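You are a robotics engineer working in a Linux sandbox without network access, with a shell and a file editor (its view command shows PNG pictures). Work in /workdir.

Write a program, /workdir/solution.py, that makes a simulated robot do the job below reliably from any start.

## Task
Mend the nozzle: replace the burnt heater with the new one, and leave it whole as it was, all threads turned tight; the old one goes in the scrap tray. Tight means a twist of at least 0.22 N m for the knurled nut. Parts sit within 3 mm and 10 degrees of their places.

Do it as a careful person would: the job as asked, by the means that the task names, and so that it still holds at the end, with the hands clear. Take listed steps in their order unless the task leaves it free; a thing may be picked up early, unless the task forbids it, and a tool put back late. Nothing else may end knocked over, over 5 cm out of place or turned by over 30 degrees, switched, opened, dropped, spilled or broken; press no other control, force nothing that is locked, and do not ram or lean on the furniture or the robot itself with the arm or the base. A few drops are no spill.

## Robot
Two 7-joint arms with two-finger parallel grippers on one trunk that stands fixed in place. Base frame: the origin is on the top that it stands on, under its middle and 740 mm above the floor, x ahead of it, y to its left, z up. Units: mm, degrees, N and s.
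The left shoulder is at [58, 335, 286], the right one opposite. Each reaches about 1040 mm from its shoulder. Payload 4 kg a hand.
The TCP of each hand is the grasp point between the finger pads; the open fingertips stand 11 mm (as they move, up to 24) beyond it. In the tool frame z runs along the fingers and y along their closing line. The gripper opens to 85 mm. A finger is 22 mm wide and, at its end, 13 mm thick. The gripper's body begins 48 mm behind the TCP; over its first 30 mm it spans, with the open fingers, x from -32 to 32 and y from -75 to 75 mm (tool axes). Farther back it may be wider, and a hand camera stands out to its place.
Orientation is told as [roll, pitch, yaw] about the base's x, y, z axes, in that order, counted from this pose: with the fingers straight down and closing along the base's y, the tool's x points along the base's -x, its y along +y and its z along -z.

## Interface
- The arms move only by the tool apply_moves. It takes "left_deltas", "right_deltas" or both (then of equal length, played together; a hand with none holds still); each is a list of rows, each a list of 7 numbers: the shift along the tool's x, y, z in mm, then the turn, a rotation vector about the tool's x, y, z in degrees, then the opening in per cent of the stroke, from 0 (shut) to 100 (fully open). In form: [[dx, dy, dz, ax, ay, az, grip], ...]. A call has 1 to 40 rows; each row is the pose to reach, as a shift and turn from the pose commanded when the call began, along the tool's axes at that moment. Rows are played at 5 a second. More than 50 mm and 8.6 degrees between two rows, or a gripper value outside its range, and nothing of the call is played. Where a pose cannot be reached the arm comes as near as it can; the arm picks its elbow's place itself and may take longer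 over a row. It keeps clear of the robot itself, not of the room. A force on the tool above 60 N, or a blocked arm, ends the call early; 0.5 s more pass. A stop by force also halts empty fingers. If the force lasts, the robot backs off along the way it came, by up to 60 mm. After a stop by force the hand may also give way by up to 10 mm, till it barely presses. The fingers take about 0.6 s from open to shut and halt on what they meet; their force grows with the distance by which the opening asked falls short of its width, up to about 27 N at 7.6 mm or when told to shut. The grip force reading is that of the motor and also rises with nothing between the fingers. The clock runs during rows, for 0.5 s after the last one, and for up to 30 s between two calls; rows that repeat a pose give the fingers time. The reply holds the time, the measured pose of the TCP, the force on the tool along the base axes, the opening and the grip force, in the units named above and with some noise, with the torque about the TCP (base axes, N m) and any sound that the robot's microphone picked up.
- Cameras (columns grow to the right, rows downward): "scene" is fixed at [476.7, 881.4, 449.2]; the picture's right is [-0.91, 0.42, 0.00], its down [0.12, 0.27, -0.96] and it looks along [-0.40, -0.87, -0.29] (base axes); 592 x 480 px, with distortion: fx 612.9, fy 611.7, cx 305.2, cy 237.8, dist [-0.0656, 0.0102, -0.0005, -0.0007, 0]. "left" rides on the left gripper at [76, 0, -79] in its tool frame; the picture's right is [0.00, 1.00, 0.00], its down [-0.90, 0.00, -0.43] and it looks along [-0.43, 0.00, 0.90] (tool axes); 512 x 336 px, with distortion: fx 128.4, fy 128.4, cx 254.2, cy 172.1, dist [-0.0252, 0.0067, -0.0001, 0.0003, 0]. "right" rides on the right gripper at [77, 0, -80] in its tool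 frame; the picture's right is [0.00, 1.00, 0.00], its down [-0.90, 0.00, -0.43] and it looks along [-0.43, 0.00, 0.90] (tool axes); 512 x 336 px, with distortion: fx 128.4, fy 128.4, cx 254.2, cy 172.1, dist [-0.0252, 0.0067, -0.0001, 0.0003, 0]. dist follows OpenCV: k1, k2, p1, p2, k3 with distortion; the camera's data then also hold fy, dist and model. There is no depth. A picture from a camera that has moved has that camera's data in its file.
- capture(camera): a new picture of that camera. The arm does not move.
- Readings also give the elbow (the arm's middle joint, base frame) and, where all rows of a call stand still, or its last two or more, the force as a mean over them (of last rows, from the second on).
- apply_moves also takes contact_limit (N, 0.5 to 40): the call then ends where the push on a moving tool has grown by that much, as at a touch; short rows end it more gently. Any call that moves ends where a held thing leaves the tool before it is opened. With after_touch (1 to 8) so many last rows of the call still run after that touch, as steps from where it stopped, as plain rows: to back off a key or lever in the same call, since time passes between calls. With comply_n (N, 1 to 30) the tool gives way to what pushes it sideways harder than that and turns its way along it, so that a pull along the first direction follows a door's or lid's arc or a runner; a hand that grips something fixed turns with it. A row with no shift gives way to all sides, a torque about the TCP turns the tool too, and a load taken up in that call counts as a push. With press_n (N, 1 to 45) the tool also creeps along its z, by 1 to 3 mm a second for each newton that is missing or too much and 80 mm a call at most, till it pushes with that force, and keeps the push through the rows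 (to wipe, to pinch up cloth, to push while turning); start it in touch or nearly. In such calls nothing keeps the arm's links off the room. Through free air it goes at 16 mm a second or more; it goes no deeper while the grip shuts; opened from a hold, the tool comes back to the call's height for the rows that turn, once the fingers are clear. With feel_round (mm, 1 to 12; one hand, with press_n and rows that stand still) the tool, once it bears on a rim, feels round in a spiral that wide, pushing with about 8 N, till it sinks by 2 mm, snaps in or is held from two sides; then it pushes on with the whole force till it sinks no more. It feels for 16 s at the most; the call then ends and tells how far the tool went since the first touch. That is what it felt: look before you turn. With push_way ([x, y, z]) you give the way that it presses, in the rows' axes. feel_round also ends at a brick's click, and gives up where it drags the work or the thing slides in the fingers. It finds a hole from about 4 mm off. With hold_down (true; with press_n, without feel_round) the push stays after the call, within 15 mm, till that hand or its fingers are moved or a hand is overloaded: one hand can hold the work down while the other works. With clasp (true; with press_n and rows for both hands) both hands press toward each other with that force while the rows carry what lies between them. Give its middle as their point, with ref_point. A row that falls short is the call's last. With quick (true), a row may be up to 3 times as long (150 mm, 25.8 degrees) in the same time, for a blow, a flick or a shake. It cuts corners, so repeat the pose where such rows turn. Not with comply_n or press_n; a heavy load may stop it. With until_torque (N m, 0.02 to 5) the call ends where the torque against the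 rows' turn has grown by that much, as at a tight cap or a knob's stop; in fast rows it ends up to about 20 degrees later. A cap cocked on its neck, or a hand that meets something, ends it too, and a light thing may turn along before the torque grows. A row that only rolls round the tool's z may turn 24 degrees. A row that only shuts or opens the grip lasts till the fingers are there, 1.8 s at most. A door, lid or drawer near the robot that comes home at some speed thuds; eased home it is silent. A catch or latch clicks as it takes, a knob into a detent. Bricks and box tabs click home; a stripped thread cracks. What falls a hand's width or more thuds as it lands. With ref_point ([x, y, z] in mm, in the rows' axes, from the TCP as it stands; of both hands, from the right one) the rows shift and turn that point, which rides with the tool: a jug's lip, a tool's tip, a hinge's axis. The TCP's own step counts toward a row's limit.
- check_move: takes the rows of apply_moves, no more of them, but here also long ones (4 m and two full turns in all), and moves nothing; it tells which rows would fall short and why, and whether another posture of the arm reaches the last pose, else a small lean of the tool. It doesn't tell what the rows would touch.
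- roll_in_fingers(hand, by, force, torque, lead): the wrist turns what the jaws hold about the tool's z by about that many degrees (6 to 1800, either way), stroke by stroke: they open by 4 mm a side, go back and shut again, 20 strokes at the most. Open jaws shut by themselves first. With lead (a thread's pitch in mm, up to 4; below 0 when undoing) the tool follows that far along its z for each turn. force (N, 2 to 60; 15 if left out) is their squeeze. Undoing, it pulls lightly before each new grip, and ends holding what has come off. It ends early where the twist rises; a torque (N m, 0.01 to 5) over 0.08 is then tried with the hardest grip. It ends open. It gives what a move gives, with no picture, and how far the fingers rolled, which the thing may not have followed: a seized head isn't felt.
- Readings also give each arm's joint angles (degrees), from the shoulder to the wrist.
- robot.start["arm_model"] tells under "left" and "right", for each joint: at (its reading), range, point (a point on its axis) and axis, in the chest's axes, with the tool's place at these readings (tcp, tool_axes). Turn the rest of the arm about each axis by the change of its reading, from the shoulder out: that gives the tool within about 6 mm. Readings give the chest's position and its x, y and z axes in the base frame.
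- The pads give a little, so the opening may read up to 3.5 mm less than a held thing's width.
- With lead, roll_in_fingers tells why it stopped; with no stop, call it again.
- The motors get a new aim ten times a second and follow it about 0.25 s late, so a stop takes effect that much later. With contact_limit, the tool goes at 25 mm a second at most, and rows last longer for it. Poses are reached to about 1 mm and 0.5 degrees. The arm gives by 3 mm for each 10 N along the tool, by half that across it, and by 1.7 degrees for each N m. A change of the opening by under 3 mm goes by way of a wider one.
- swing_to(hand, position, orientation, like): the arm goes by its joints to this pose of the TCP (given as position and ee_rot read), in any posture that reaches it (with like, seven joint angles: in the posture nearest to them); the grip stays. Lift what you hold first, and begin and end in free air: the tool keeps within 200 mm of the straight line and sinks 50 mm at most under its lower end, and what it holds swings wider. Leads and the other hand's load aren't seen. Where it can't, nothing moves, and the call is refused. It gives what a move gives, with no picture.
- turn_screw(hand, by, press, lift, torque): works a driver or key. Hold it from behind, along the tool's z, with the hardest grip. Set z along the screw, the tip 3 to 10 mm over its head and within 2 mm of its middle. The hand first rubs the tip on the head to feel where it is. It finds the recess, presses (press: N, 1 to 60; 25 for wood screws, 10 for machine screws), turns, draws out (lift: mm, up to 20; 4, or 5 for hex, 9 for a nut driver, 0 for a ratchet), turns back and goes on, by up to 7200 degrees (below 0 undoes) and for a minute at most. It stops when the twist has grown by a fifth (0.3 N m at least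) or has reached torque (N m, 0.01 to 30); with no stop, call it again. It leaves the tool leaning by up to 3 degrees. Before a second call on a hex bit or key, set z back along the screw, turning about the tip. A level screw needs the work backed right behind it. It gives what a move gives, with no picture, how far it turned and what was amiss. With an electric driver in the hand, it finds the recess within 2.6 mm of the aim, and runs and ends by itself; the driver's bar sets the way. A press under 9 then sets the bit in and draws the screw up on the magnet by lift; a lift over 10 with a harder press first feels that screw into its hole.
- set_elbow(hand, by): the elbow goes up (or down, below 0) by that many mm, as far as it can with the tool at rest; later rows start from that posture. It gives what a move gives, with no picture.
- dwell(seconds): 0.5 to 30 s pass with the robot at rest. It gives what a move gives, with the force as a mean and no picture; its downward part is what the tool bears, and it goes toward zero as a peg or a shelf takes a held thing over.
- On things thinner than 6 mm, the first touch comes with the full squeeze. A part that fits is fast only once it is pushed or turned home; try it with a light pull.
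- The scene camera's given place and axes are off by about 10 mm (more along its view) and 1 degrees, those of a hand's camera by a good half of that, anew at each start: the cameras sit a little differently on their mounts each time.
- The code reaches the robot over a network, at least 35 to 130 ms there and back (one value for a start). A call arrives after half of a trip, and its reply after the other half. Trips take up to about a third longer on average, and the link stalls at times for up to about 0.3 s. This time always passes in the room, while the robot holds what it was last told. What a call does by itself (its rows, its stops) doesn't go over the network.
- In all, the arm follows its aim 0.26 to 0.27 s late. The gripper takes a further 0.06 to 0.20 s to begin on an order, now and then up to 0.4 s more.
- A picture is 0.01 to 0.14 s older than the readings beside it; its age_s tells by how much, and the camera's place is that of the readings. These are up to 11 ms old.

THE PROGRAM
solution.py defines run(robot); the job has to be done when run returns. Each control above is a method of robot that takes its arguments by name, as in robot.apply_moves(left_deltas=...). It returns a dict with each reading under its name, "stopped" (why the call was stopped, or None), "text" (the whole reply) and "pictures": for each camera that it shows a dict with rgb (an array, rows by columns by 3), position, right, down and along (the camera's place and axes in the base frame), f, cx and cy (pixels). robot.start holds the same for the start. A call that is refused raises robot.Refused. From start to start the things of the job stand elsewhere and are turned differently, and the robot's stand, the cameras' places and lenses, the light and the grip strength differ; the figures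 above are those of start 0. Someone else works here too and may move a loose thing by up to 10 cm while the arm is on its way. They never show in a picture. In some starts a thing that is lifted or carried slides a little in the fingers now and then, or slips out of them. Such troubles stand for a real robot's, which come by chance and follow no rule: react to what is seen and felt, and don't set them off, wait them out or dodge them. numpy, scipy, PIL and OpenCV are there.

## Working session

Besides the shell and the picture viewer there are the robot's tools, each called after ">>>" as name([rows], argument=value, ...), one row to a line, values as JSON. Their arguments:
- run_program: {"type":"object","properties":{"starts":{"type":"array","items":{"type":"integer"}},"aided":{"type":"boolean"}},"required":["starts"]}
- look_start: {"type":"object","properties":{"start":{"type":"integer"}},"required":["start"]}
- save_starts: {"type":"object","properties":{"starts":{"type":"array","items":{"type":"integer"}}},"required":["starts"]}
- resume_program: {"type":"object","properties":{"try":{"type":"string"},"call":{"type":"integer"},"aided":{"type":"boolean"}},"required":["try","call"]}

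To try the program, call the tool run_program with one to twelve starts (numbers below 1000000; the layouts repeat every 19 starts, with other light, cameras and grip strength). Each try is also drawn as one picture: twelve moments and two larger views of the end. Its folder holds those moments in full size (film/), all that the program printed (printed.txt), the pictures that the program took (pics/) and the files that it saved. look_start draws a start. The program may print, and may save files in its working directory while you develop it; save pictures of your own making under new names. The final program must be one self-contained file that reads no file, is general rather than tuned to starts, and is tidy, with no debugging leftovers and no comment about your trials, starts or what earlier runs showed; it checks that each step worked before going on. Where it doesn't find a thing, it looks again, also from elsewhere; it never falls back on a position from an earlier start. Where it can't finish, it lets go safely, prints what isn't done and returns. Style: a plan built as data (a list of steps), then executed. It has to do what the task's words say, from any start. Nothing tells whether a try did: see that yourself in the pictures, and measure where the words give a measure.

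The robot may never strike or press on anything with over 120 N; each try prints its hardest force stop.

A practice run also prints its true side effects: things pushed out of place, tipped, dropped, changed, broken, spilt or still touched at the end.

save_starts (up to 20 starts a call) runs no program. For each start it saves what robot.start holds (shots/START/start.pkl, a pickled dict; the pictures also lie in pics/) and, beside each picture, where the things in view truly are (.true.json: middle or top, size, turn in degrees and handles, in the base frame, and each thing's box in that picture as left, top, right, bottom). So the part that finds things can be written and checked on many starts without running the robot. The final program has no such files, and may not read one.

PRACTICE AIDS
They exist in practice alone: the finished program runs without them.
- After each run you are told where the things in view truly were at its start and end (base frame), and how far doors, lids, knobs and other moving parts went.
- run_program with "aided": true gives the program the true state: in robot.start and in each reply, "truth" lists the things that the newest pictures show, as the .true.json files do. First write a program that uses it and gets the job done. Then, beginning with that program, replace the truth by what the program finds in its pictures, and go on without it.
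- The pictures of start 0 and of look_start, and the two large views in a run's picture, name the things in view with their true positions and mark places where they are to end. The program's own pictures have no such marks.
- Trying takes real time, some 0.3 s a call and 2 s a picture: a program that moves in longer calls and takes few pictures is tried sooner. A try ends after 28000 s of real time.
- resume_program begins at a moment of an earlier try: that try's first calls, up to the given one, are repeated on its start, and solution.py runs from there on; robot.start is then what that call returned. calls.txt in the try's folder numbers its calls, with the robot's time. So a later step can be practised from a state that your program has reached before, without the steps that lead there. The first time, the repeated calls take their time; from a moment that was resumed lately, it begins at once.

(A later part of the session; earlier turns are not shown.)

```bash
cd /workdir && wc -l src/*.py && ls runs | tail -20
```

```text
  215 src/a_geom.py
  224 src/b_vision.py
  133 src/c_things.py
  236 src/d_arm.py
  266 src/e_plan.py
  188 src/f_eyes.py
  395 src/g_job.py
 1657 total
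029_start200
029_start201
029_start202
029_start203
029_start204
029_start205
029_start206
029_start207
029_start208
029_start209
029_start210
029_start211
030_start207
031_start200
032_start205
033_start205
034_start205
035_start205
036_start205
037_start205
```

```bash
cd /workdir && sed -n 1,420p src/g_job.py
```

```text
# ---------------------------------------------------------------- the steps of the job

FIRM_TWIST = 0.33
SEARCH_ROUND = np.vstack([np.zeros((3, 3)), place_of(at(yaw=np.arange(7) * 360 * 3 / 7) @ at(220))])


class Job:
    """The steps that the plan names. Each one checks its result, raises Trouble if it is bad, and can be run again."""

    def __init__(self, robot):
        readings = dict(robot.start)
        self.arms = [Arm(robot, name, readings) for name in ('left', 'right')]
        self.bench = Bench(self.arms)
        self.eyes = Eyes(robot, self.bench)
        self.nut = self.bench.things['nut']
        self.undone = 0.0

    # ---- getting about

    def travel(self, arm, goal, opening=STROKE, depth=0.0):
        """Move one arm to where it can go down by a depth, after sending the other one to its rest."""
        for other in self.arms:
            if other is not arm or (arm.wound_up and not arm.part):
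                self.rest(other)
        why = arm.travel(goal, self.bench.obstacles(arm) + [LOOSE_THINGS], opening, depth)
        if why and (why in (NO_ROUTE, FELL_SHORT) or not arm.part):
            self.bench.barred.append((arm, goal))
        if why:
            raise Trouble(f'the {arm.name} arm did not get there: {why}')

    def rest(self, arm):
        """Take an arm out of the way, by swinging its joints if no path leads there."""
        _, halfway, goal = arm.high_poses()
        solids = self.bench.obstacles(arm) + [LOOSE_THINGS]

        def rests():
            return norm(place_of(arm.aim - goal)) < 10 and not arm.wound_up

        if not rests():
            arm.travel(halfway if arm.wound_up else goal, solids, STROKE)
        if not rests():
            arm.go(raised(arm.aim, max(0, SWING_HEIGHT - arm.aim[2, 3])), 15)
        for way in [goal], [halfway, goal], arm.high_poses():
            if not rests() and arm.pose[2, 3] > SWING_HEIGHT - 50:
                for pose in way:
                    arm.swing(pose)
        if not rests():
            raise Trouble(f'the {arm.name} arm cannot get out of the way')

    def recover(self):
        """Note a part that has slipped out, and bring the hands up to where they can move freely."""
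        for arm in self.arms:
            slipped = arm.part and not arm.grips(arm.part)
            if slipped:
                part, arm.part = arm.part, None
                part.pose, part.lost, part.tumbled = arm.pose @ arm.hold, True, True
            if not arm.part and not arm.opening:
                arm.set_opening(max(arm.width, 52) + 20)
            points = arm.part.balls(arm.pose @ arm.hold)[:, :3] - 6 * UP if arm.part else carry(arm.pose, [24 * UP])
            lowest = points[np.argmin(points[:, 2])]
            clear = POST_TOP + 12 if self.bench.by_post(lowest, 40) else 70
            if lowest[2] < clear:
                arm.go(raised(arm.aim, clear - lowest[2]), 10)
            if slipped:
                self.eyes.look_afresh(arm.name)

    def withdraw(self):
        self.recover()
        for arm in self.arms:
            if arm.part:
                self.put(self.bench.move_from_hand(arm, 'bench'))
        for arm in self.arms:
            self.rest(arm)

    def start_afresh(self):
        """Empty the hands and take them away, forget where fallen parts seemed to lie, and allow tighter grips."""
        self.withdraw()
        for thing in self.bench.things.values():
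            thing.lost |= thing.fallen
        self.eyes.look_afresh('scene')
        self.bench.slack += 4

    # ---- finding things

    def look_round(self):
        """Raise both hands and swing them to their rests, taking pictures of the bench on the way."""
        for rank, arm in enumerate(sorted(self.arms, key=lambda arm: -arm.side * arm.pose[1, 3])):
            arm.go(raised(arm.aim, max(0, SWING_HEIGHT - arm.aim[2, 3])))
            for lookout in arm.high_poses()[1 - rank:]:
                arrived = arm.swing(lookout)
                self.eyes.look(arm.name)
            if not arrived:
                raise Trouble(f'the {arm.name} arm cannot get out of the way')
        self.eyes.look('scene')

    def look_at(self, target, distance, arms=None):
        """Take a picture of a point from a side from which it has not been seen yet."""
        arms = arms or [arm for arm in self.arms if arm.part] or self.arms
        for attempt in range(3, -1, -1):
            move = self.bench.lookout(target, distance, [place_of(view.frame) for view in self.eyes.views], arms)
            try:
                self.travel(move.arm, move.goal, move.arm.clear_width)
                return self.eyes.look(move.arm.name)
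            except Trouble as trouble:
                if NO_ROUTE not in str(trouble) or not attempt:
                    raise

    def seek(self, name):
        """Find a thing in the pictures at hand, or else in new ones from more and more places."""
        thing = self.bench.things[name]
        centre = around = self.bench.centre if thing.pose is None else place_of(thing.pose) * (1, 1, 0)
        glimpses = 0
        for offset in SEARCH_ROUND:
            glimpse = self.eyes.locate(thing, around, glimpses > 4)
            if not thing.lost:
                return
            glimpses += glimpse is not None
            around, distance = (centre + offset, 260) if glimpse is None else (glimpse, 100)
            self.look_at(around, distance)
        raise Trouble(f'the {name} is nowhere to be seen')

    def survey_nozzle(self):
        """Look down on the nozzle and all round it, with the arm that stands farther from it."""
        self.bench.worker = max(self.arms, key=lambda arm: norm(arm.shoulder - self.bench.centre))
        for _ in range(2):
            self.look_at(self.bench.centre, 330, [self.bench.worker])

    def measure_nozzle(self):
        """Look closely at the nozzle from several sides, which also tells how the hand's camera is mounted."""
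        self.bench.choose_worker()
        for _ in range(4):
            self.look_at(self.bench.centre + 115 * UP, 85, [self.bench.worker])
        self.eyes.measure_nozzle(self.bench.worker.name)
        for name in ('nut', 'ring', 'guard', 'burnt heater'):
            part = self.bench.things[name]
            part.pose, part.lost = self.bench.seat(part), False
        self.bench.choose_worker()

    def confirm(self, thing):
        """Make sure from the newest picture that a thing is where it is thought to be."""
        if not self.eyes.confirm(thing):
            thing.lost = True
            raise Trouble(f'the {thing.name} is not where it was')

    # ---- moving parts

    def bring(self, name, place):
        """Bring a part to the post, the bench or the tray, by way of the bench if need be."""
        bench, part = self.bench, self.bench.things[name]
        for _ in range(8):
            for thing in (bench.tray, part):
                if thing.lost:
                    self.seek(thing.name)
            if part.place == 'tray' and not bench.in_tray(part, part.pose):
                part.place = 'bench'
            if part.place == place and (part.seated or place != 'post'):
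                return
            holder = next((arm for arm in self.arms if arm.part is part), None)
            if holder:
                self.put(bench.move_from_hand(holder, place))
            else:
                move = bench.next_move(part, 'bench' if part.tumbled and place == 'post' else place)
                self.pick(part, move)
                self.put(move)
        raise Trouble(f'the {name} does not get to the {place}')

    def pick(self, part, move):
        arm, up, planned = move.arm, hover_height(part.pose, part.place), part.pose @ move.grip
        self.travel(arm, raised(planned, up), part.opening(move.grip), up)
        if part.place != 'post':
            self.eyes.look_afresh(arm.name)
            self.confirm(part)
        tool = part.pose @ move.grip
        if norm(place_of(tool - planned)) > 7 or norm(step_between(planned, tool)[3:]) > 10:
            raise Trouble(f'the {part.name} has shifted')
        way_down = at(z=np.r_[np.arange(up, 0, -5), 0]) @ tool
        blocked = arm.play(way_down[[0, 0]]) or arm.play(way_down, contact_limit=8) or norm(place_of(arm.pose - tool)) > 6
        if not blocked:
            arm.set_opening(0)
        if blocked or not arm.grips(part):
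            arm.let_go(part.opening(move.grip), raised(tool, up))
            self.bench.barred += [(arm, tool)] * bool(blocked)
            part.lost = True
            self.eyes.look_afresh(arm.name)
            raise Trouble(f'the fingers missed the {part.name}')
        self.lift(arm, part)

    def lift(self, arm, part):
        """Raise a part that the fingers have shut on."""
        tool = at(*place_of(arm.pose - arm.aim)) @ arm.aim
        arm.part, arm.hold = part, np.linalg.inv(tool) @ part.pose
        arm.hold[1, 3] = 0
        up, part.place, part.seated = hover_height(part.pose, part.place), 'hand', False
        why = arm.go(raised(arm.aim, up), 10)
        if why or not arm.grips(part):
            raise Trouble(f'the {part.name} did not come up: {why}')

    def put(self, move):
        arm, part, goal = move.arm, move.arm.part, move.goal
        up = hover_height(goal, move.place)
        self.travel(arm, raised(goal, up) @ np.linalg.inv(arm.hold), depth=up)
        self.eyes.check_hold(arm)
        if move.place == 'tray':
            self.confirm(self.bench.tray)
        arm.go(raised(goal, up) @ np.linalg.inv(arm.hold))
        if move.place == 'post':
            self.thread_on(arm, goal)
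        elif abs(self.lower(arm, goal)) > 12:
            self.bench.bumps.append(drum(goal, part.radius, 0, 40))
            raise Trouble(f'the {part.name} did not come to rest at the height of the {move.place}')
        arm.let_go(part.opening(move.grip), raised(arm.aim, up))
        part.lost, part.seated = part.fallen or part.tumbled, move.place == 'post'
        part.pose, part.place = goal, move.place
        if move.place != 'post':
            self.eyes.look_afresh(arm.name)
            for thing in [part] * (not part.lost) + [self.bench.tray] * (move.place == 'tray'):
                self.confirm(thing)

    def lower(self, arm, goal):
        """Lower the held part till it touches. Returns how far above the goal its foot then is."""
        above = arm.touch_down(goal @ np.linalg.inv(arm.hold))
        if not arm.grips(arm.part):
            raise Trouble(f'the {arm.part.name} slipped out of the fingers')
        return above

    def thread_on(self, arm, seat):
        """Lower the held part over the post, feeling round for the way where it catches, and turn its key home."""
        part, widths = arm.part, [4, 4, 4, 7, 7]
        while (above := self.lower(arm, seat)) > (KEY_HEIGHT if part.key else part.leeway):
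            if not widths:
                part.tumbled = True
                raise Trouble(f'the {part.name} does not go down the post')
            arm.press([arm.aim] * 3, feel_round=widths.pop(0))
            x, y, z = place_of(arm.pose @ arm.hold)
            if z < part.seat + above - 4:
                seat = at(x, y, part.seat, yaw_of(seat))
            else:
                arm.go(raised(arm.aim, 5))
        if part.key == 'plug':
            self.feel_for_fork(arm, seat)
        elif above > part.leeway:
            self.feel_for_slot(arm, seat)

    def turn_to_stop(self, arm, seat, degrees):
        """Turn the held part round the post under a light push. Returns whether its key stops it."""
        turns = at(yaw=np.linspace(0, degrees, min(int(abs(degrees)) + 2, 40)))
        return bool(arm.press(seat @ turns @ np.linalg.inv(seat) @ arm.aim, until_torque=0.25))

    def feel_for_fork(self, arm, seat):
        """Turn the heater to and fro till the fork has taken its plug and stops it both ways, and leave it midway."""
        start, stops = yaw_of(arm.aim), []
        for reach in (12, -12, 26, -26, 26, -26):
            stopped = self.turn_to_stop(arm, seat, wrap(start + reach - yaw_of(arm.aim)))
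            stops = stops[-1:] + [wrap(yaw_of(arm.aim) - start)] if stopped else []
            if len(stops) == 2 and np.ptp(stops) < 10 and (arm.pose @ arm.hold)[2, 3] < seat[2, 3] + arm.part.leeway:
                self.turn_to_stop(arm, seat, np.mean(stops) - stops[1])
                return
        arm.part.tumbled = True
        raise Trouble('the plug of the heater does not find the fork')

    def feel_for_slot(self, arm, seat):
        """Turn the guard, stroke by stroke, till its slot has dropped over the plug, and leave the plug midway in it."""
        guard, (first, last) = arm.part, self.stroke_yaws()
        height, stroke = (arm.pose @ arm.hold)[2, 3], min(last - first, 100)
        for _ in range(int(400 / stroke) + 1):
            self.regrip(arm, guard, lambda yaws: at(*place_of(seat)[:2], height, yaws) @ guard.grip(0), first)
            arm.hold = np.linalg.inv(guard.grip(0))
            if self.turn_to_stop(arm, seat, stroke) and (arm.pose @ arm.hold)[2, 3] < height - 8:
                self.turn_to_stop(arm, seat, -SLOT_PLAY)
                return
        arm.hold, guard.pose = guard.end_over_end(arm.hold), guard.end_over_end(guard.pose)
        raise Trouble('the guard is upside down')

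    def regrip(self, arm, part, tools, yaw):
        """Open the fingers, turn the wrist to a yaw and shut them on a part; tools gives the poses for yaws."""
        now = self.bench.work_yaws.mean() + wrap(yaw_of(arm.aim) - self.bench.work_yaws.mean())
        way = tools(np.linspace(now, yaw, int(abs(now - yaw) / 20) + 2))
        poses = np.concatenate([way[:1], way[:1], way, way[-1:].repeat(4, 0)])
        why = arm.play(poses, [2 * part.radius + 13] * (len(poses) - 3) + [0] * 3)
        if why or not arm.grips(part):
            raise Trouble(f'the fingers missed the {part.name}: {why}')

    # ---- the nut

    def stroke_yaws(self):
        """The tool's yaws at the two ends of a stroke on the post; undoing goes from the first to the second."""
        yaws = self.bench.work_yaws
        half = min(90, (yaws[-1] - yaws[0]) / 2 - 5)
        return yaws.mean() - half, yaws.mean() + half

    def on_nut(self, yaws, further=0.0):
        """Tool poses that hold the nut where it is on its thread, or when it is undone further."""
        rise = PITCH * (np.clip(self.undone, 0, THREAD_TURN) + further) / 360
        return at(*self.bench.centre[:2], NUT_HOME + rise, yaws) @ self.nut.grip(0)

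    def reach_nut(self, yaw):
        arm, tool = self.bench.worker, self.on_nut(yaw)
        self.travel(arm, raised(tool, 45), self.nut.opening(), 45)
        if arm.go(tool, 5, contact_limit=8):
            raise Trouble('the fingers do not get down to the nut')

    def stroke(self, start, turns, **options):
        """Take the nut at a yaw and turn it through the rows of turns. Returns why that ended early, or None."""
        arm = self.bench.worker
        self.regrip(arm, self.nut, self.on_nut, start)
        why = arm.play(self.on_nut(start + turns, turns), **options)
        self.undone += turns[-1] / 2 + wrap(yaw_of(arm.pose) - start - turns[-1] / 2)
        return why

    def unscrew(self):
        """Undo the nut stroke by stroke till it yields to a light pull, and set it aside."""
        arm, nut = self.bench.worker, self.nut
        first, last = self.stroke_yaws()
        if nut.lost:
            self.seek('nut')
        if nut.place == 'post':
            self.reach_nut(first)
        while nut.place == 'post':
            why = self.stroke(first, np.linspace(0, last - first, int((last - first) / 18) + 2)[1:])
            if why or self.undone > THREAD_TURN + 1500:
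                raise Trouble('the nut does not come off')
            if self.undone > THREAD_TURN - 100 and not arm.go(raised(arm.aim, 8), 2, contact_limit=5):
                nut.pose = at(*self.bench.centre[:2], arm.pose[2, 3] - nut.grip(0)[2, 3])
                self.lift(arm, nut)
        self.undone = THREAD_TURN
        self.bring('nut', 'bench')

    def screw_on(self):
        """Run the nut down stroke by stroke, slowly towards the end, till a second pull finds it tight."""
        arm, nut = self.bench.worker, self.nut
        first, last = self.stroke_yaws()
        if self.undone >= THREAD_TURN:
            self.bring('nut', 'post')
        self.reach_nut(last)
        tight = False
        while self.undone > -720:
            fast = np.arange(15, min(last - first, self.undone - 100) + 1, 15.0)
            turns = np.r_[fast, np.arange(15 * len(fast), last - first, 1.2 if tight else 2.5)[1:]]
            before, was_tight = self.undone, tight
            tight = self.stroke(last, -turns, until_torque=FIRM_TWIST)
            if tight and was_tight and before - self.undone < 20:
                arm.let_go(nut.opening(), raised(arm.aim, 45))
                if self.undone < 400:
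                    return
                self.unscrew()
                raise Trouble('the nut jammed on its thread')
        self.undone = THREAD_TURN
        raise Trouble('the nut does not get tight')


PLAN = [
    ('look round the bench', Job.look_round),
    ('find the nozzle', Job.seek, 'nozzle'),
    ('look at it from above', Job.survey_nozzle),
    ('find the leaflet', Job.seek, 'leaflet'),
    ('measure the nozzle', Job.measure_nozzle),
    ('find the scrap tray', Job.seek, 'scrap tray'),
    ('find the new heater', Job.seek, 'new heater'),
    ('unscrew the nut and set it aside', Job.unscrew),
    ('set the clamp ring aside', Job.bring, 'ring', 'bench'),
    ('set the heat guard aside', Job.bring, 'guard', 'bench'),
    ('put the burnt heater in the scrap tray', Job.bring, 'burnt heater', 'tray'),
    ('fit the new heater', Job.bring, 'new heater', 'post'),
    ('refit the heat guard', Job.bring, 'guard', 'post'),
    ('refit the clamp ring', Job.bring, 'ring', 'post'),
    ('screw the nut on tight', Job.screw_on),
    ('take the hands away', Job.withdraw),
]


def attempt(job, step, arguments, tries):
    """Run a step, recovering and running it again after trouble. Returns whether it worked."""
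    job.bench.barred, job.bench.slack = [], 0.0
    for count in range(tries):
        try:
            if count:
                (job.recover if count % 4 else job.start_afresh)()
            step(job, *arguments)
            return True
        except Exception as trouble:
            print(f'Trouble: {trouble}.')
    return False


def run(robot):
    job = Job(robot)
    for index, (title, step, *arguments) in enumerate(PLAN):
        print(f'Step {index + 1}: {title}.')
        if not attempt(job, step, arguments, 16):
            attempt(job, Job.withdraw, (), 2)
            print('Not done: ' + '; '.join(title for title, *_ in PLAN[index:]) + '.')
            return
    print('The nozzle is mended.')
```

```bash
cd /workdir && cat src/e_plan.py src/c_things.py
```

```text
# ---------------------------------------------------------------- the bench, and ways to move a part on it

YAWS = np.arange(0.0, 360.0, 10.0)
TILTS = np.array([0.0, 15.0, -15.0, 30.0, -30.0, 45.0, 60.0])
RIGHTING_GRIPS = [(0, 45), (0, 60), (180, -45), (180, -30)]
SHIFTING_TILTS = (0, 15, -15, 30, -30, 45, -45, 60)
UNEXPLORED, LOOSE_THINGS = (block(at(), (-900, -900, 0), (900, 900, top)) for top in (275, 60))
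WALLS = [block(at(yaw=turn), (510, -1500, 0), (900, 1500, 1500)) for turn in (0, 180)]  # as seen from the post
NO_WAY = -1000.0

Move = namedtuple('Move', 'score arm grip goal place')


def hover_height(pose, place):
    """How far a part has to rise from where it stands before it can go sideways."""
    return POST_TOP + 12 - pose[2, 3] if place == 'post' else 70.0


def merit(margin):
    return np.where(margin >= 1, np.minimum(margin, 24) + margin / 50, NO_WAY)


def feasible(moves):
    return [move for move in moves if move.score > NO_WAY / 2]


def best_of(moves, purpose):
    if not feasible(moves):
        raise Trouble(f'no arm has room to {purpose}')
    return max(moves, key=lambda move: move.score)


class Bench:
    """What is known of the things on the bench, and of the room that they leave."""

    def __init__(self, arms):
        self.arms = arms
        self.worker = self.work_yaws = None
        self.things = things_of_the_job()
        self.tray, self.leaflet = self.things['scrap tray'], self.things['leaflet']
        self.bumps, self.barred, self.ground = [], [], []
        self.slack = 0.0  # how much of the usual clearance may be given up to get at a part

    @property
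    def post(self):
        return self.things['nozzle'].pose

    @property
    def centre(self):
        """The foot of the post or, while that is unknown, a point before the robot."""
        return np.array([100.0, 0, 0]) if self.post is None else place_of(self.post)

    def seat(self, part):
        return raised(self.post, part.seat)

    def by_post(self, point, within):
        return norm((point - self.centre)[:2]) < within

    def over(self, thing, half, point):
        """Whether a point is above the rectangle, of half sizes as given, on which a thing stands."""
        return not thing.lost and np.all(np.abs(carry(np.linalg.inv(thing.pose), [point])[0, :2]) < half[:2])

    def in_tray(self, part, pose):
        return self.over(self.tray, TRAY, part.middle(pose))

    def floor(self, point):
        """The height at which a part comes to rest at a point; close to the nozzle's plate, it leans on that."""
        if self.over(self.things['nozzle'], np.add(PLATE, 13), point):
            return PLATE[2]
        return TRAY_FLOOR * self.over(self.tray, TRAY, point)

    def solids(self, without=None, over_post=False):
        """All that stands on the bench, but for one thing and, if asked, all that is on the post."""
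        solids = MAST + self.bumps + [solid for arm in self.arms for solid in pedestal(arm.shoulder)]
        for thing in self.things.values():
            if not (thing is without or thing.lost or thing.place == 'hand' or (over_post and thing.place == 'post')):
                solids += placed(thing.shape, thing.pose)
        return solids

    def obstacles(self, arm, without=None, over_post=False):
        """The solids, the walls and the other arm, which is taken to be at rest."""
        other, = (a for a in self.arms if a is not arm)
        rest = other.rest_pose()
        resting = arm_solids(other.shoulder, posture(other.shoulder, rest)[1], rest) + hand_solids(rest, STROKE)
        walls = [] if self.post is None else placed(WALLS, self.post)
        return self.solids(without, over_post) + resting + walls + [UNEXPLORED] * self.leaflet.lost

    def unless_barred(self, arm, tools, margins):
        """The margins, lessened near poses that the arm has failed to reach, and negative for poses like those."""
        for tool in (tool for who, tool in self.barred if who is arm):
            near = norm(place_of(tools - tool)[..., :2]) < 30
            margins = np.where(near, np.minimum(margins, 0.5 + margins / 2), margins)
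            margins = np.where(near & (norm(norm((tools - tool)[..., :3, :3])) < 0.55), -1, margins)
        return margins

    def lookout(self, target, distance, used, arms):
        """A move to a pose from which a hand's camera sees a point, away from the camera places used so far."""
        tilts, further = TILTS[:5, None], np.array([0, 60, 160])[:, None, None]
        tools = tool_pose(*target, YAWS, tilts) @ at(z=-distance - further)
        eyes = place_of(tools @ CAMERA)
        novelty = np.min([norm(eyes - eye) / (distance + 110) for eye in used] + [np.full(eyes.shape[:3], 0.8)], 0)
        seen = in_sight(eyes, target + 0.3 * (eyes - target), self.solids())
        cost = 0.4 * np.abs(tilts) + 0.5 * further - 60 * (novelty + seen)
        moves = []
        for arm in arms:
            margins = arm.room(tools, arm.clear_width, self.obstacles(arm) + [LOOSE_THINGS], arm.load)
            scores = merit(self.unless_barred(arm, tools, margins) - 6) - cost - 30 * (arm is not self.worker)
            moves.append(Move(scores.max(), arm, None, tools.reshape(-1, 4, 4)[np.argmax(scores)], None))
        return best_of(moves, 'look from another side')

    def margins(self, arm, part, poses, grip, place):
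        """The arm's margin when it has a grip on a part at the poses, all at one spot, and on the way up from there."""
        spot = np.reshape(poses, (-1, 4, 4))[0]
        heights = np.linspace(0, hover_height(spot, place), 3 + (place == 'post'))
        way_up = np.array([raised(poses @ grip, height) for height in heights])
        margins = arm.room(way_up, part.opening(grip), self.obstacles(arm, part, place == 'post')).min(0)
        slack = self.slack * (place != 'post' and norm(place_of(spot - part.pose)) < 1)
        return self.unless_barred(arm, poses @ grip, margins + slack)

    def grip_scores(self, part, pose, place, arms, tilts):
        """How good each arm, tilt and yaw is for holding a part that stands at a pose."""
        scores, poses = np.full((2, len(TILTS), len(YAWS)), NO_WAY), at(*place_of(pose), YAWS)
        for arm, (index, tilt) in product(arms, enumerate(TILTS[:tilts])):
            cost = 0.3 * abs(tilt) + 8 * (arm is not self.worker)
            scores[self.arms.index(arm), index] = merit(self.margins(arm, part, poses, part.grip(tilt), place)) - cost
        return scores

    def outline(self):
        """Hull of the feet of all that is known to stand, or to have stood, on the bench."""
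        circle = carry(spin('z', YAWS), [(1.0, 0, 0)])[:, 0]
        corners = np.array([(x, y, 0) for x in (-1, 1) for y in (-1, 1)])
        feet = [arm.shoulder + 47 * circle for arm in self.arms] + [point + 10 * circle for point in self.ground]
        feet += [48 * circle, carry(self.post, corners * PLATE), carry(self.tray.pose, corners * TRAY),
                 carry(self.leaflet.pose, corners * (210, 0, 0))]
        return cv2.convexHull(np.vstack(feet)[:, :2].astype(np.float32))

    def spots(self, part, place):
        """Spots in the tray or on the bench where a part can stand, each with its cost, the best first."""
        if place == 'tray':
            return [(self.tray.pose @ at(x, y, TRAY_FLOOR), np.hypot(x, y) / 5) for x in (0, -20, 20) for y in (0, -6, 6)]
        steps = np.arange(-360, 361, 12.0)
        spots = carry(self.post, [(x, y, 0) for x in steps for y in steps])
        outline = self.outline()
        inside = np.array([cv2.pointPolygonTest(outline, (x, y), True) for x, y, _ in spots]) - part.radius
        solids = self.solids(part) + [block(self.tray.pose, np.negative(TRAY), TRAY)]
        gap = np.min([distance_to(solids, spots + (0, 0, z)) for z in (3, 50, 100)], 0) - part.reach
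        cost = 0.04 * norm(spots - self.centre) - 0.4 * np.minimum(gap, 32) - 0.2 * np.minimum(inside, 30)
        chosen = []
        for index in np.argsort(cost):
            if gap[index] > 10 and inside[index] > -20 and all(norm(spots[index] - spots[k]) > 30 for k in chosen):
                chosen.append(index)
        return [(at(*spots[index]), cost[index] - cost[chosen[0]]) for index in chosen[:45]]

    def settings_down(self, part, takings, place, stance, onward=None):
        """The moves begun as takings, ended in a stance at a place, with room there for one of the onward takings."""
        moves = []
        for spot, cost in self.spots(part, place) if takings else []:
            goals, after = spot @ at(yaw=YAWS) @ stance, np.inf
            if onward is not None:
                after = np.max([self.margins(arm, part, goals, grip, place) for _, arm, grip, *_ in onward], 0)
            for first, arm, grip, *_ in takings:
                margins = np.minimum(self.margins(arm, part, goals, grip, place), after)
                scores = merit(margins) - cost - np.abs(wrap(yaw_of(goals @ grip) - yaw_of(arm.aim))) / 90
                score = min(scores.max(), first) + (scores.max() + first) / 10 - 5 * (arm is not self.worker)
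                moves.append(Move(score, arm, grip, goals[np.argmax(scores)], place))
        return feasible(moves)

    def move_from_hand(self, arm, place):
        """The best move for a part that is held already: to the tray if that is its place, or else to the bench."""
        part, taking = arm.part, Move(30, arm, np.linalg.inv(arm.hold), None, None)
        stance = part.stance_after(0) if part.fallen else np.eye(4)
        moves = [move._replace(score=move.score + 100 * (where == place))
                 for where in ['bench'] + ['tray'] * (place == 'tray')
                 for move in self.settings_down(part, [taking], where, stance)]
        return best_of(moves, f'put the {part.name} down')

    def takings(self, part, moves):
        """Those of the moves for which the arm has room to take a fallen part, also beside its plug; the best first."""
        takings, plug = [], MAST + placed(part.shape[1:], part.pose)
        for _, arm, grip, *_ in moves:
            if arm.room(part.pose @ grip, part.opening(grip), plug) > 0:
                score = merit(self.margins(arm, part, part.pose, grip, 'bench')) - 6 * abs(grip[2, 1])
                takings.append(Move(score, arm, grip, None, None))
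        return sorted(feasible(takings), key=lambda move: -move.score)[:6]

    def righting_move(self, part, place):
        """The best move for a fallen part: into the tray if that is its place, towards standing, or to more room."""
        def begun(grips):
            return [Move(0, arm, part.fallen_grip(*grip), None, None) for arm, grip in product(self.arms, grips)]

        turns = range(0, 360, 30 if part.pose[2, 2] < -0.5 else 90)
        shifting = self.takings(part, begun(product(turns, SHIFTING_TILTS)))
        righting = [move for move in begun(RIGHTING_GRIPS)
                    if self.settings_down(part, [move], 'bench', part.stance_after(90))]
        moves = self.settings_down(part, shifting, 'tray', part.stance_after(0)) if place == 'tray' else []
        if not moves:
            turning = self.settings_down(part, self.takings(part, righting), 'bench', part.stance_after(90))
            turning = sorted(turning, key=lambda move: -move.score)[:6]
            moves = list(islice((move for move in turning if self.leads_on(part, move, place)), 1))
        moves = moves or righting and self.settings_down(part, shifting, 'bench', part.stance_after(0), righting)
        return best_of(moves, f'stand the {part.name} up')

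    def leads_on(self, part, move, place):
        """Whether a further move towards its place can be found for a part after this one."""
        pose, part.pose = part.pose, move.goal
        try:
            return bool(self.next_move(part, place))
        except Trouble:
            return False
        finally:
            part.pose = pose

    def goals(self, part, place):
        """Where the part may end, each with the scores of the grips there."""
        if place == 'post':
            return [(self.seat(part), self.grip_scores(part, self.seat(part), place, [self.worker], 1))]
        arms, tilts = (self.arms, len(TILTS)) if place == 'tray' else ([self.worker], 1)
        return [(spot, self.grip_scores(part, spot, place, arms, tilts) - cost) for spot, cost in self.spots(part, place)]

    def next_move(self, part, place):
        """The best move that brings a part to its place, or else to a spot from which it can be brought there."""
        def hops(start, end):
            """Scores by turn of the part, arm, tilt and yaw at the start."""
            turns = np.arange(len(YAWS))
            return np.array([np.minimum(start, np.roll(end, -k, -1)) - abs(wrap(YAWS[k])) / 90 for k in turns])

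        def best(scores, goal, goal_place):
            turn, arm, tilt, yaw = np.unravel_index(np.argmax(scores), scores.shape)
            grip = spin('z', YAWS[yaw] - yaw_of(part.pose)) @ part.grip(TILTS[tilt])
            if not (keyed and goal_place == 'post'):
                goal = at(*place_of(goal), yaw_of(part.pose) + YAWS[turn])
            return Move(scores.max(), self.arms[arm], grip, goal, goal_place)

        if part.fallen:
            return self.righting_move(part, place)
        keyed = bool(part.key) and place == 'post'
        needed = round((yaw_of(self.post) - yaw_of(part.pose)) / 10) % len(YAWS)
        allowed = np.where(keyed & (np.arange(len(YAWS)) != needed), NO_WAY, 0.0)
        arms = [self.worker] if part.place == 'post' else self.arms
        start = self.grip_scores(part, part.pose, part.place, arms, len(TILTS))
        goals = self.goals(part, place)
        moves = [best(hops(start, end) + allowed[:, None, None, None], goal, place) for goal, end in goals]
        if max(move.score for move in moves) < 0:
            ends = np.max([end for _, end in goals], 0)
            for spot, cost in self.spots(part, 'bench'):
                middle = self.grip_scores(part, spot, 'bench', self.arms, len(TILTS))
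                onward = hops(middle, ends).max((1, 2, 3))
                onward = np.roll(onward[::-1], needed + 1) if keyed else np.full(len(YAWS), onward.max())
                first = hops(start, middle)
                both = np.minimum(first, onward[:, None, None, None]) + (first + onward[:, None, None, None]) / 10
                moves.append(best(both - cost / 2 - 14, spot, 'bench'))
        return best_of(moves, f'bring the {part.name} to the {place}')

    def choose_worker(self):
        """Take the arm with the most room at the post, and note the yaws through which it can turn there."""
        nut, runs = self.things['nut'], []
        for arm in self.arms:
            margins = np.minimum(self.margins(arm, nut, at(*self.centre[:2], NUT_HOME, YAWS), nut.grip(0), 'post'), 40)
            runs += [(arm, first, np.roll(margins, -k)[:count])
                     for k, first in enumerate(YAWS) for count in range(6, 28)]
        self.worker, first, margins = max(runs, key=lambda run: np.sum(run[2]) if min(run[2]) >= 4 else min(run[2]))
        if min(margins) < 1:
            raise Trouble('neither arm has room to work on the nozzle')
        self.work_yaws = first + YAWS[:len(margins)]


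# ---------------------------------------------------------------- the things of the job

POST_TOP = 152.0
PLATE, TRAY, TRAY_FLOOR = (50.0, 60.0, 12.0), (75.0, 60.0, 30.0), 4.0
PLUG_REACH = 44.0
HOLE_ROWS, SLOT_PLAY, KEY_HEIGHT = (35.5, 47.0), 24.0, 26.0
PITCH, THREAD_TURN, NUT_HOME = 1.5, 1470.0, 119.0


class Thing:
    """A thing on the bench: how it looks, how it may rest, the solids to keep clear of, and where it is."""

    def __init__(self, name, model, shape, place='bench', clarity=0.3):
        self.name, self.model, self.shape, self.place = name, model, shape, place
        self.clarity = clarity  # the least rating at which it counts as seen
        self.stances = at(yaw=np.arange(0, 360, 15))
        self.pose, self.lost = None, True

    @property
    def fallen(self):
        return self.pose is not None and bool(self.pose[2, 2] < 0.5)

    def middle(self, pose):
        body = self.model.prisms[0]
        return place_of(pose @ body.pose @ at(z=body.height / 2))


def nozzle():
    """The post on its blue plate, x towards the fork that takes the heater's plug."""
    plate = (-PLATE[0], -PLATE[1], 0), PLATE
    flange, fork = drum(at(), 29, 0, 50), block(at(), (0, -14, 42), (42, 14, 66))
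    stack = [drum(at(), 25.5, 50, 118), drum(at(), 18.5, 119, 135), drum(at(), 11, 135, POST_TOP)]
    model = Model([box_prism(*plate, 'blue'), round_prism(25.8, 110, 118.6, 'red', 36)], [flange, fork] + stack)
    return Thing('nozzle', model, [block(at(), *plate), flange, fork, drum(at(), 15, 0, POST_TOP)], 'post')


def scrap_tray():
    x, y, z = TRAY
    walls = [block(at(yaw=turn), (long - 4, -short, 0), (long, short, z))
             for turn, long, short in ((0, x, y), (90, y, x), (180, x, y), (270, y, x))]
    return Thing('scrap tray', Model([box_prism((-x, -y, 0), TRAY, 'red')], []), walls)


def leaflet():
    """The leaning board with its blue picture, and the stores behind it; the origin is mid-foot, y points back."""
    face = spin('x', 62)
    model = Model([box_prism((65, 18, 0), (188, 125, 0), 'blue', face),
                   box_prism((-210, 0, 0), (210, 297, 0), 'white', face, 9)], [])
    shape = [block(face, (-216, 0, -40), (216, 306, 6)), block(at(), (-216, 0, 0), (216, 200, 10)),
             block(at(), (-600, 150, 0), (600, 500, 270))]
    return Thing('leaflet', model, shape, clarity=0.21)


class Part(Thing):
    """A round part that fits over the post. Its pose is the middle of its foot, x towards its plug or slot."""

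    def __init__(self, name, radius, bore, height, seat, colour, key='', plug_colour='', place='post'):
        rim = height - 1.2  # the edges are rounded
        self.radius, self.height, self.seat, self.key = radius, height, seat, key
        if colour:
            top = [round_prism(bore, rim, rim, '', 20)]
        else:  # bare steel shows by its bright rim
            top = [round_prism(bore, rim, rim, 'dark'), round_prism(radius - 0.2, rim, rim, 'white')]
        bottom = [prism._replace(pose=self.end_over_end(at()) @ prism.pose) for prism in top]
        model = Model([round_prism(radius - 0.2, 0, rim, colour), *top, *bottom], [])
        plug = [block(at(), (0, -8, 3), (PLUG_REACH, 8, 19))] * (key == 'plug')
        super().__init__(name, model, [drum(at(), radius, 0, height)] + plug, place, 0.3 if colour else 0.4)
        self.plug_colour, self.seated, self.tumbled = plug_colour, place == 'post', False
        self.leeway = 6.0 if key == 'plug' or name == 'nut' else 11.0  # less than the height of its lowest catch
        self.reach = PLUG_REACH if plug else radius
        self.stances = np.array([at(), *(self.lying(at(yaw=yaw)) for yaw in range(0, 180, 15) if colour)])

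    def lying(self, spot):
        """The pose of the part on its side at a spot, its top towards the spot's x."""
        return spot @ at(z=self.radius) @ spin('y', 90) @ at(z=-self.height / 2)

    def opening(self, grip=FINGERS_DOWN):
        """How wide the fingers open to come round the part for a grip; less so where it may lie close to something."""
        span = self.height if abs(grip[2, 1]) > 0.5 else 2 * self.radius
        return span + (14 if self.fallen or self.tumbled else 22)

    def balls(self, pose):
        """Balls that cover the part at a pose."""
        around = [(x * self.radius / 2, y * self.radius / 2, z) for x in (-1, 1) for y in (-1, 1)
                  for z in (6, self.height - 6)]
        points = around + [(PLUG_REACH - 10, 0, 10)] * (self.key == 'plug')
        return np.c_[carry(pose, points), np.full(len(points), 12.0)]

    def plug_face(self, pose):
        """Model of that face of the plug which looks up at a pose."""
        face = max(at(z=11) @ spin('x', (0, 90, 180, 270)), key=lambda face: (pose @ face)[2, 2])
        return Model([box_prism((22, -8, 8), (37, 8, 8), self.plug_colour, face, 5)], [drum(at(), 21.5, 0, 50)])

    def end_over_end(self, pose):
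        return pose @ at(z=self.height) @ spin('x', 180)

    def grip(self, tilt):
        """Tool pose that holds the part when it stands at the origin, the camera looking along x."""
        tip = fingertip(2 * self.radius)
        lowest = max(POST_TOP - 43 - tip - self.seat - 8 * abs(np.sin(np.radians(tilt))), 1.8)
        edge = 11.0 if tilt >= 0 else -11.0
        return tool_pose(edge * np.cos(np.radians(2 * tilt)), 0, lowest, 0, tilt) @ at(edge, 0, -tip)

    def fallen_frame(self):
        """Upright frame in which a quarter turn about y, from x to z, brings the fallen part nearer to standing."""
        x, y, _ = self.pose[:3, 0 if self.pose[2, 2] < -0.5 else 2]
        return at(*self.middle(self.pose), np.degrees(np.arctan2(y, x)))

    def fallen_grip(self, turn, tilt):
        """Tool pose, in the frame of the fallen part, that holds it across near its upper end, or else by both ends."""
        from_end, beyond = min(13, self.height / 2), 8
        if turn % 180 and self.pose[2, 2] > -0.5:
            from_end, beyond = self.height / 2, 18 - self.radius
        point = place_of(self.pose @ at(z=from_end if self.pose[2, 2] < -0.5 else self.height - from_end))
        tool = tool_pose(*point, yaw_of(self.fallen_frame()) + turn, tilt) @ at(z=beyond - fingertip(2 * self.radius))
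        return np.linalg.inv(self.pose) @ tool

    def stance_after(self, turn):
        """The pose of the fallen part when it has been turned by 0 or 90 degrees and rests at the origin."""
        stance = spin('y', -turn) @ np.linalg.inv(self.fallen_frame()) @ self.pose
        return raised(stance, self.height / 2 if abs(stance[2, 2]) > 0.5 else self.radius)


def things_of_the_job():
    things = [nozzle(), scrap_tray(), leaflet(),
              Part('nut', 18.5, 12.6, 15.0, NUT_HOME + PITCH * THREAD_TURN / 360, 'yellow'),
              Part('ring', 26.0, 12.6, 9.0, 110.0, 'red'),
              Part('guard', 26.0, 21.8, 60.0, 50.0, '', 'slot'),
              Part('burnt heater', 20.5, 15.5, 50.0, 50.0, 'black', 'plug'),
              Part('new heater', 20.5, 15.5, 50.0, 50.0, 'yellow', 'plug', 'white', 'bench')]
    return {thing.name: thing for thing in things}
```

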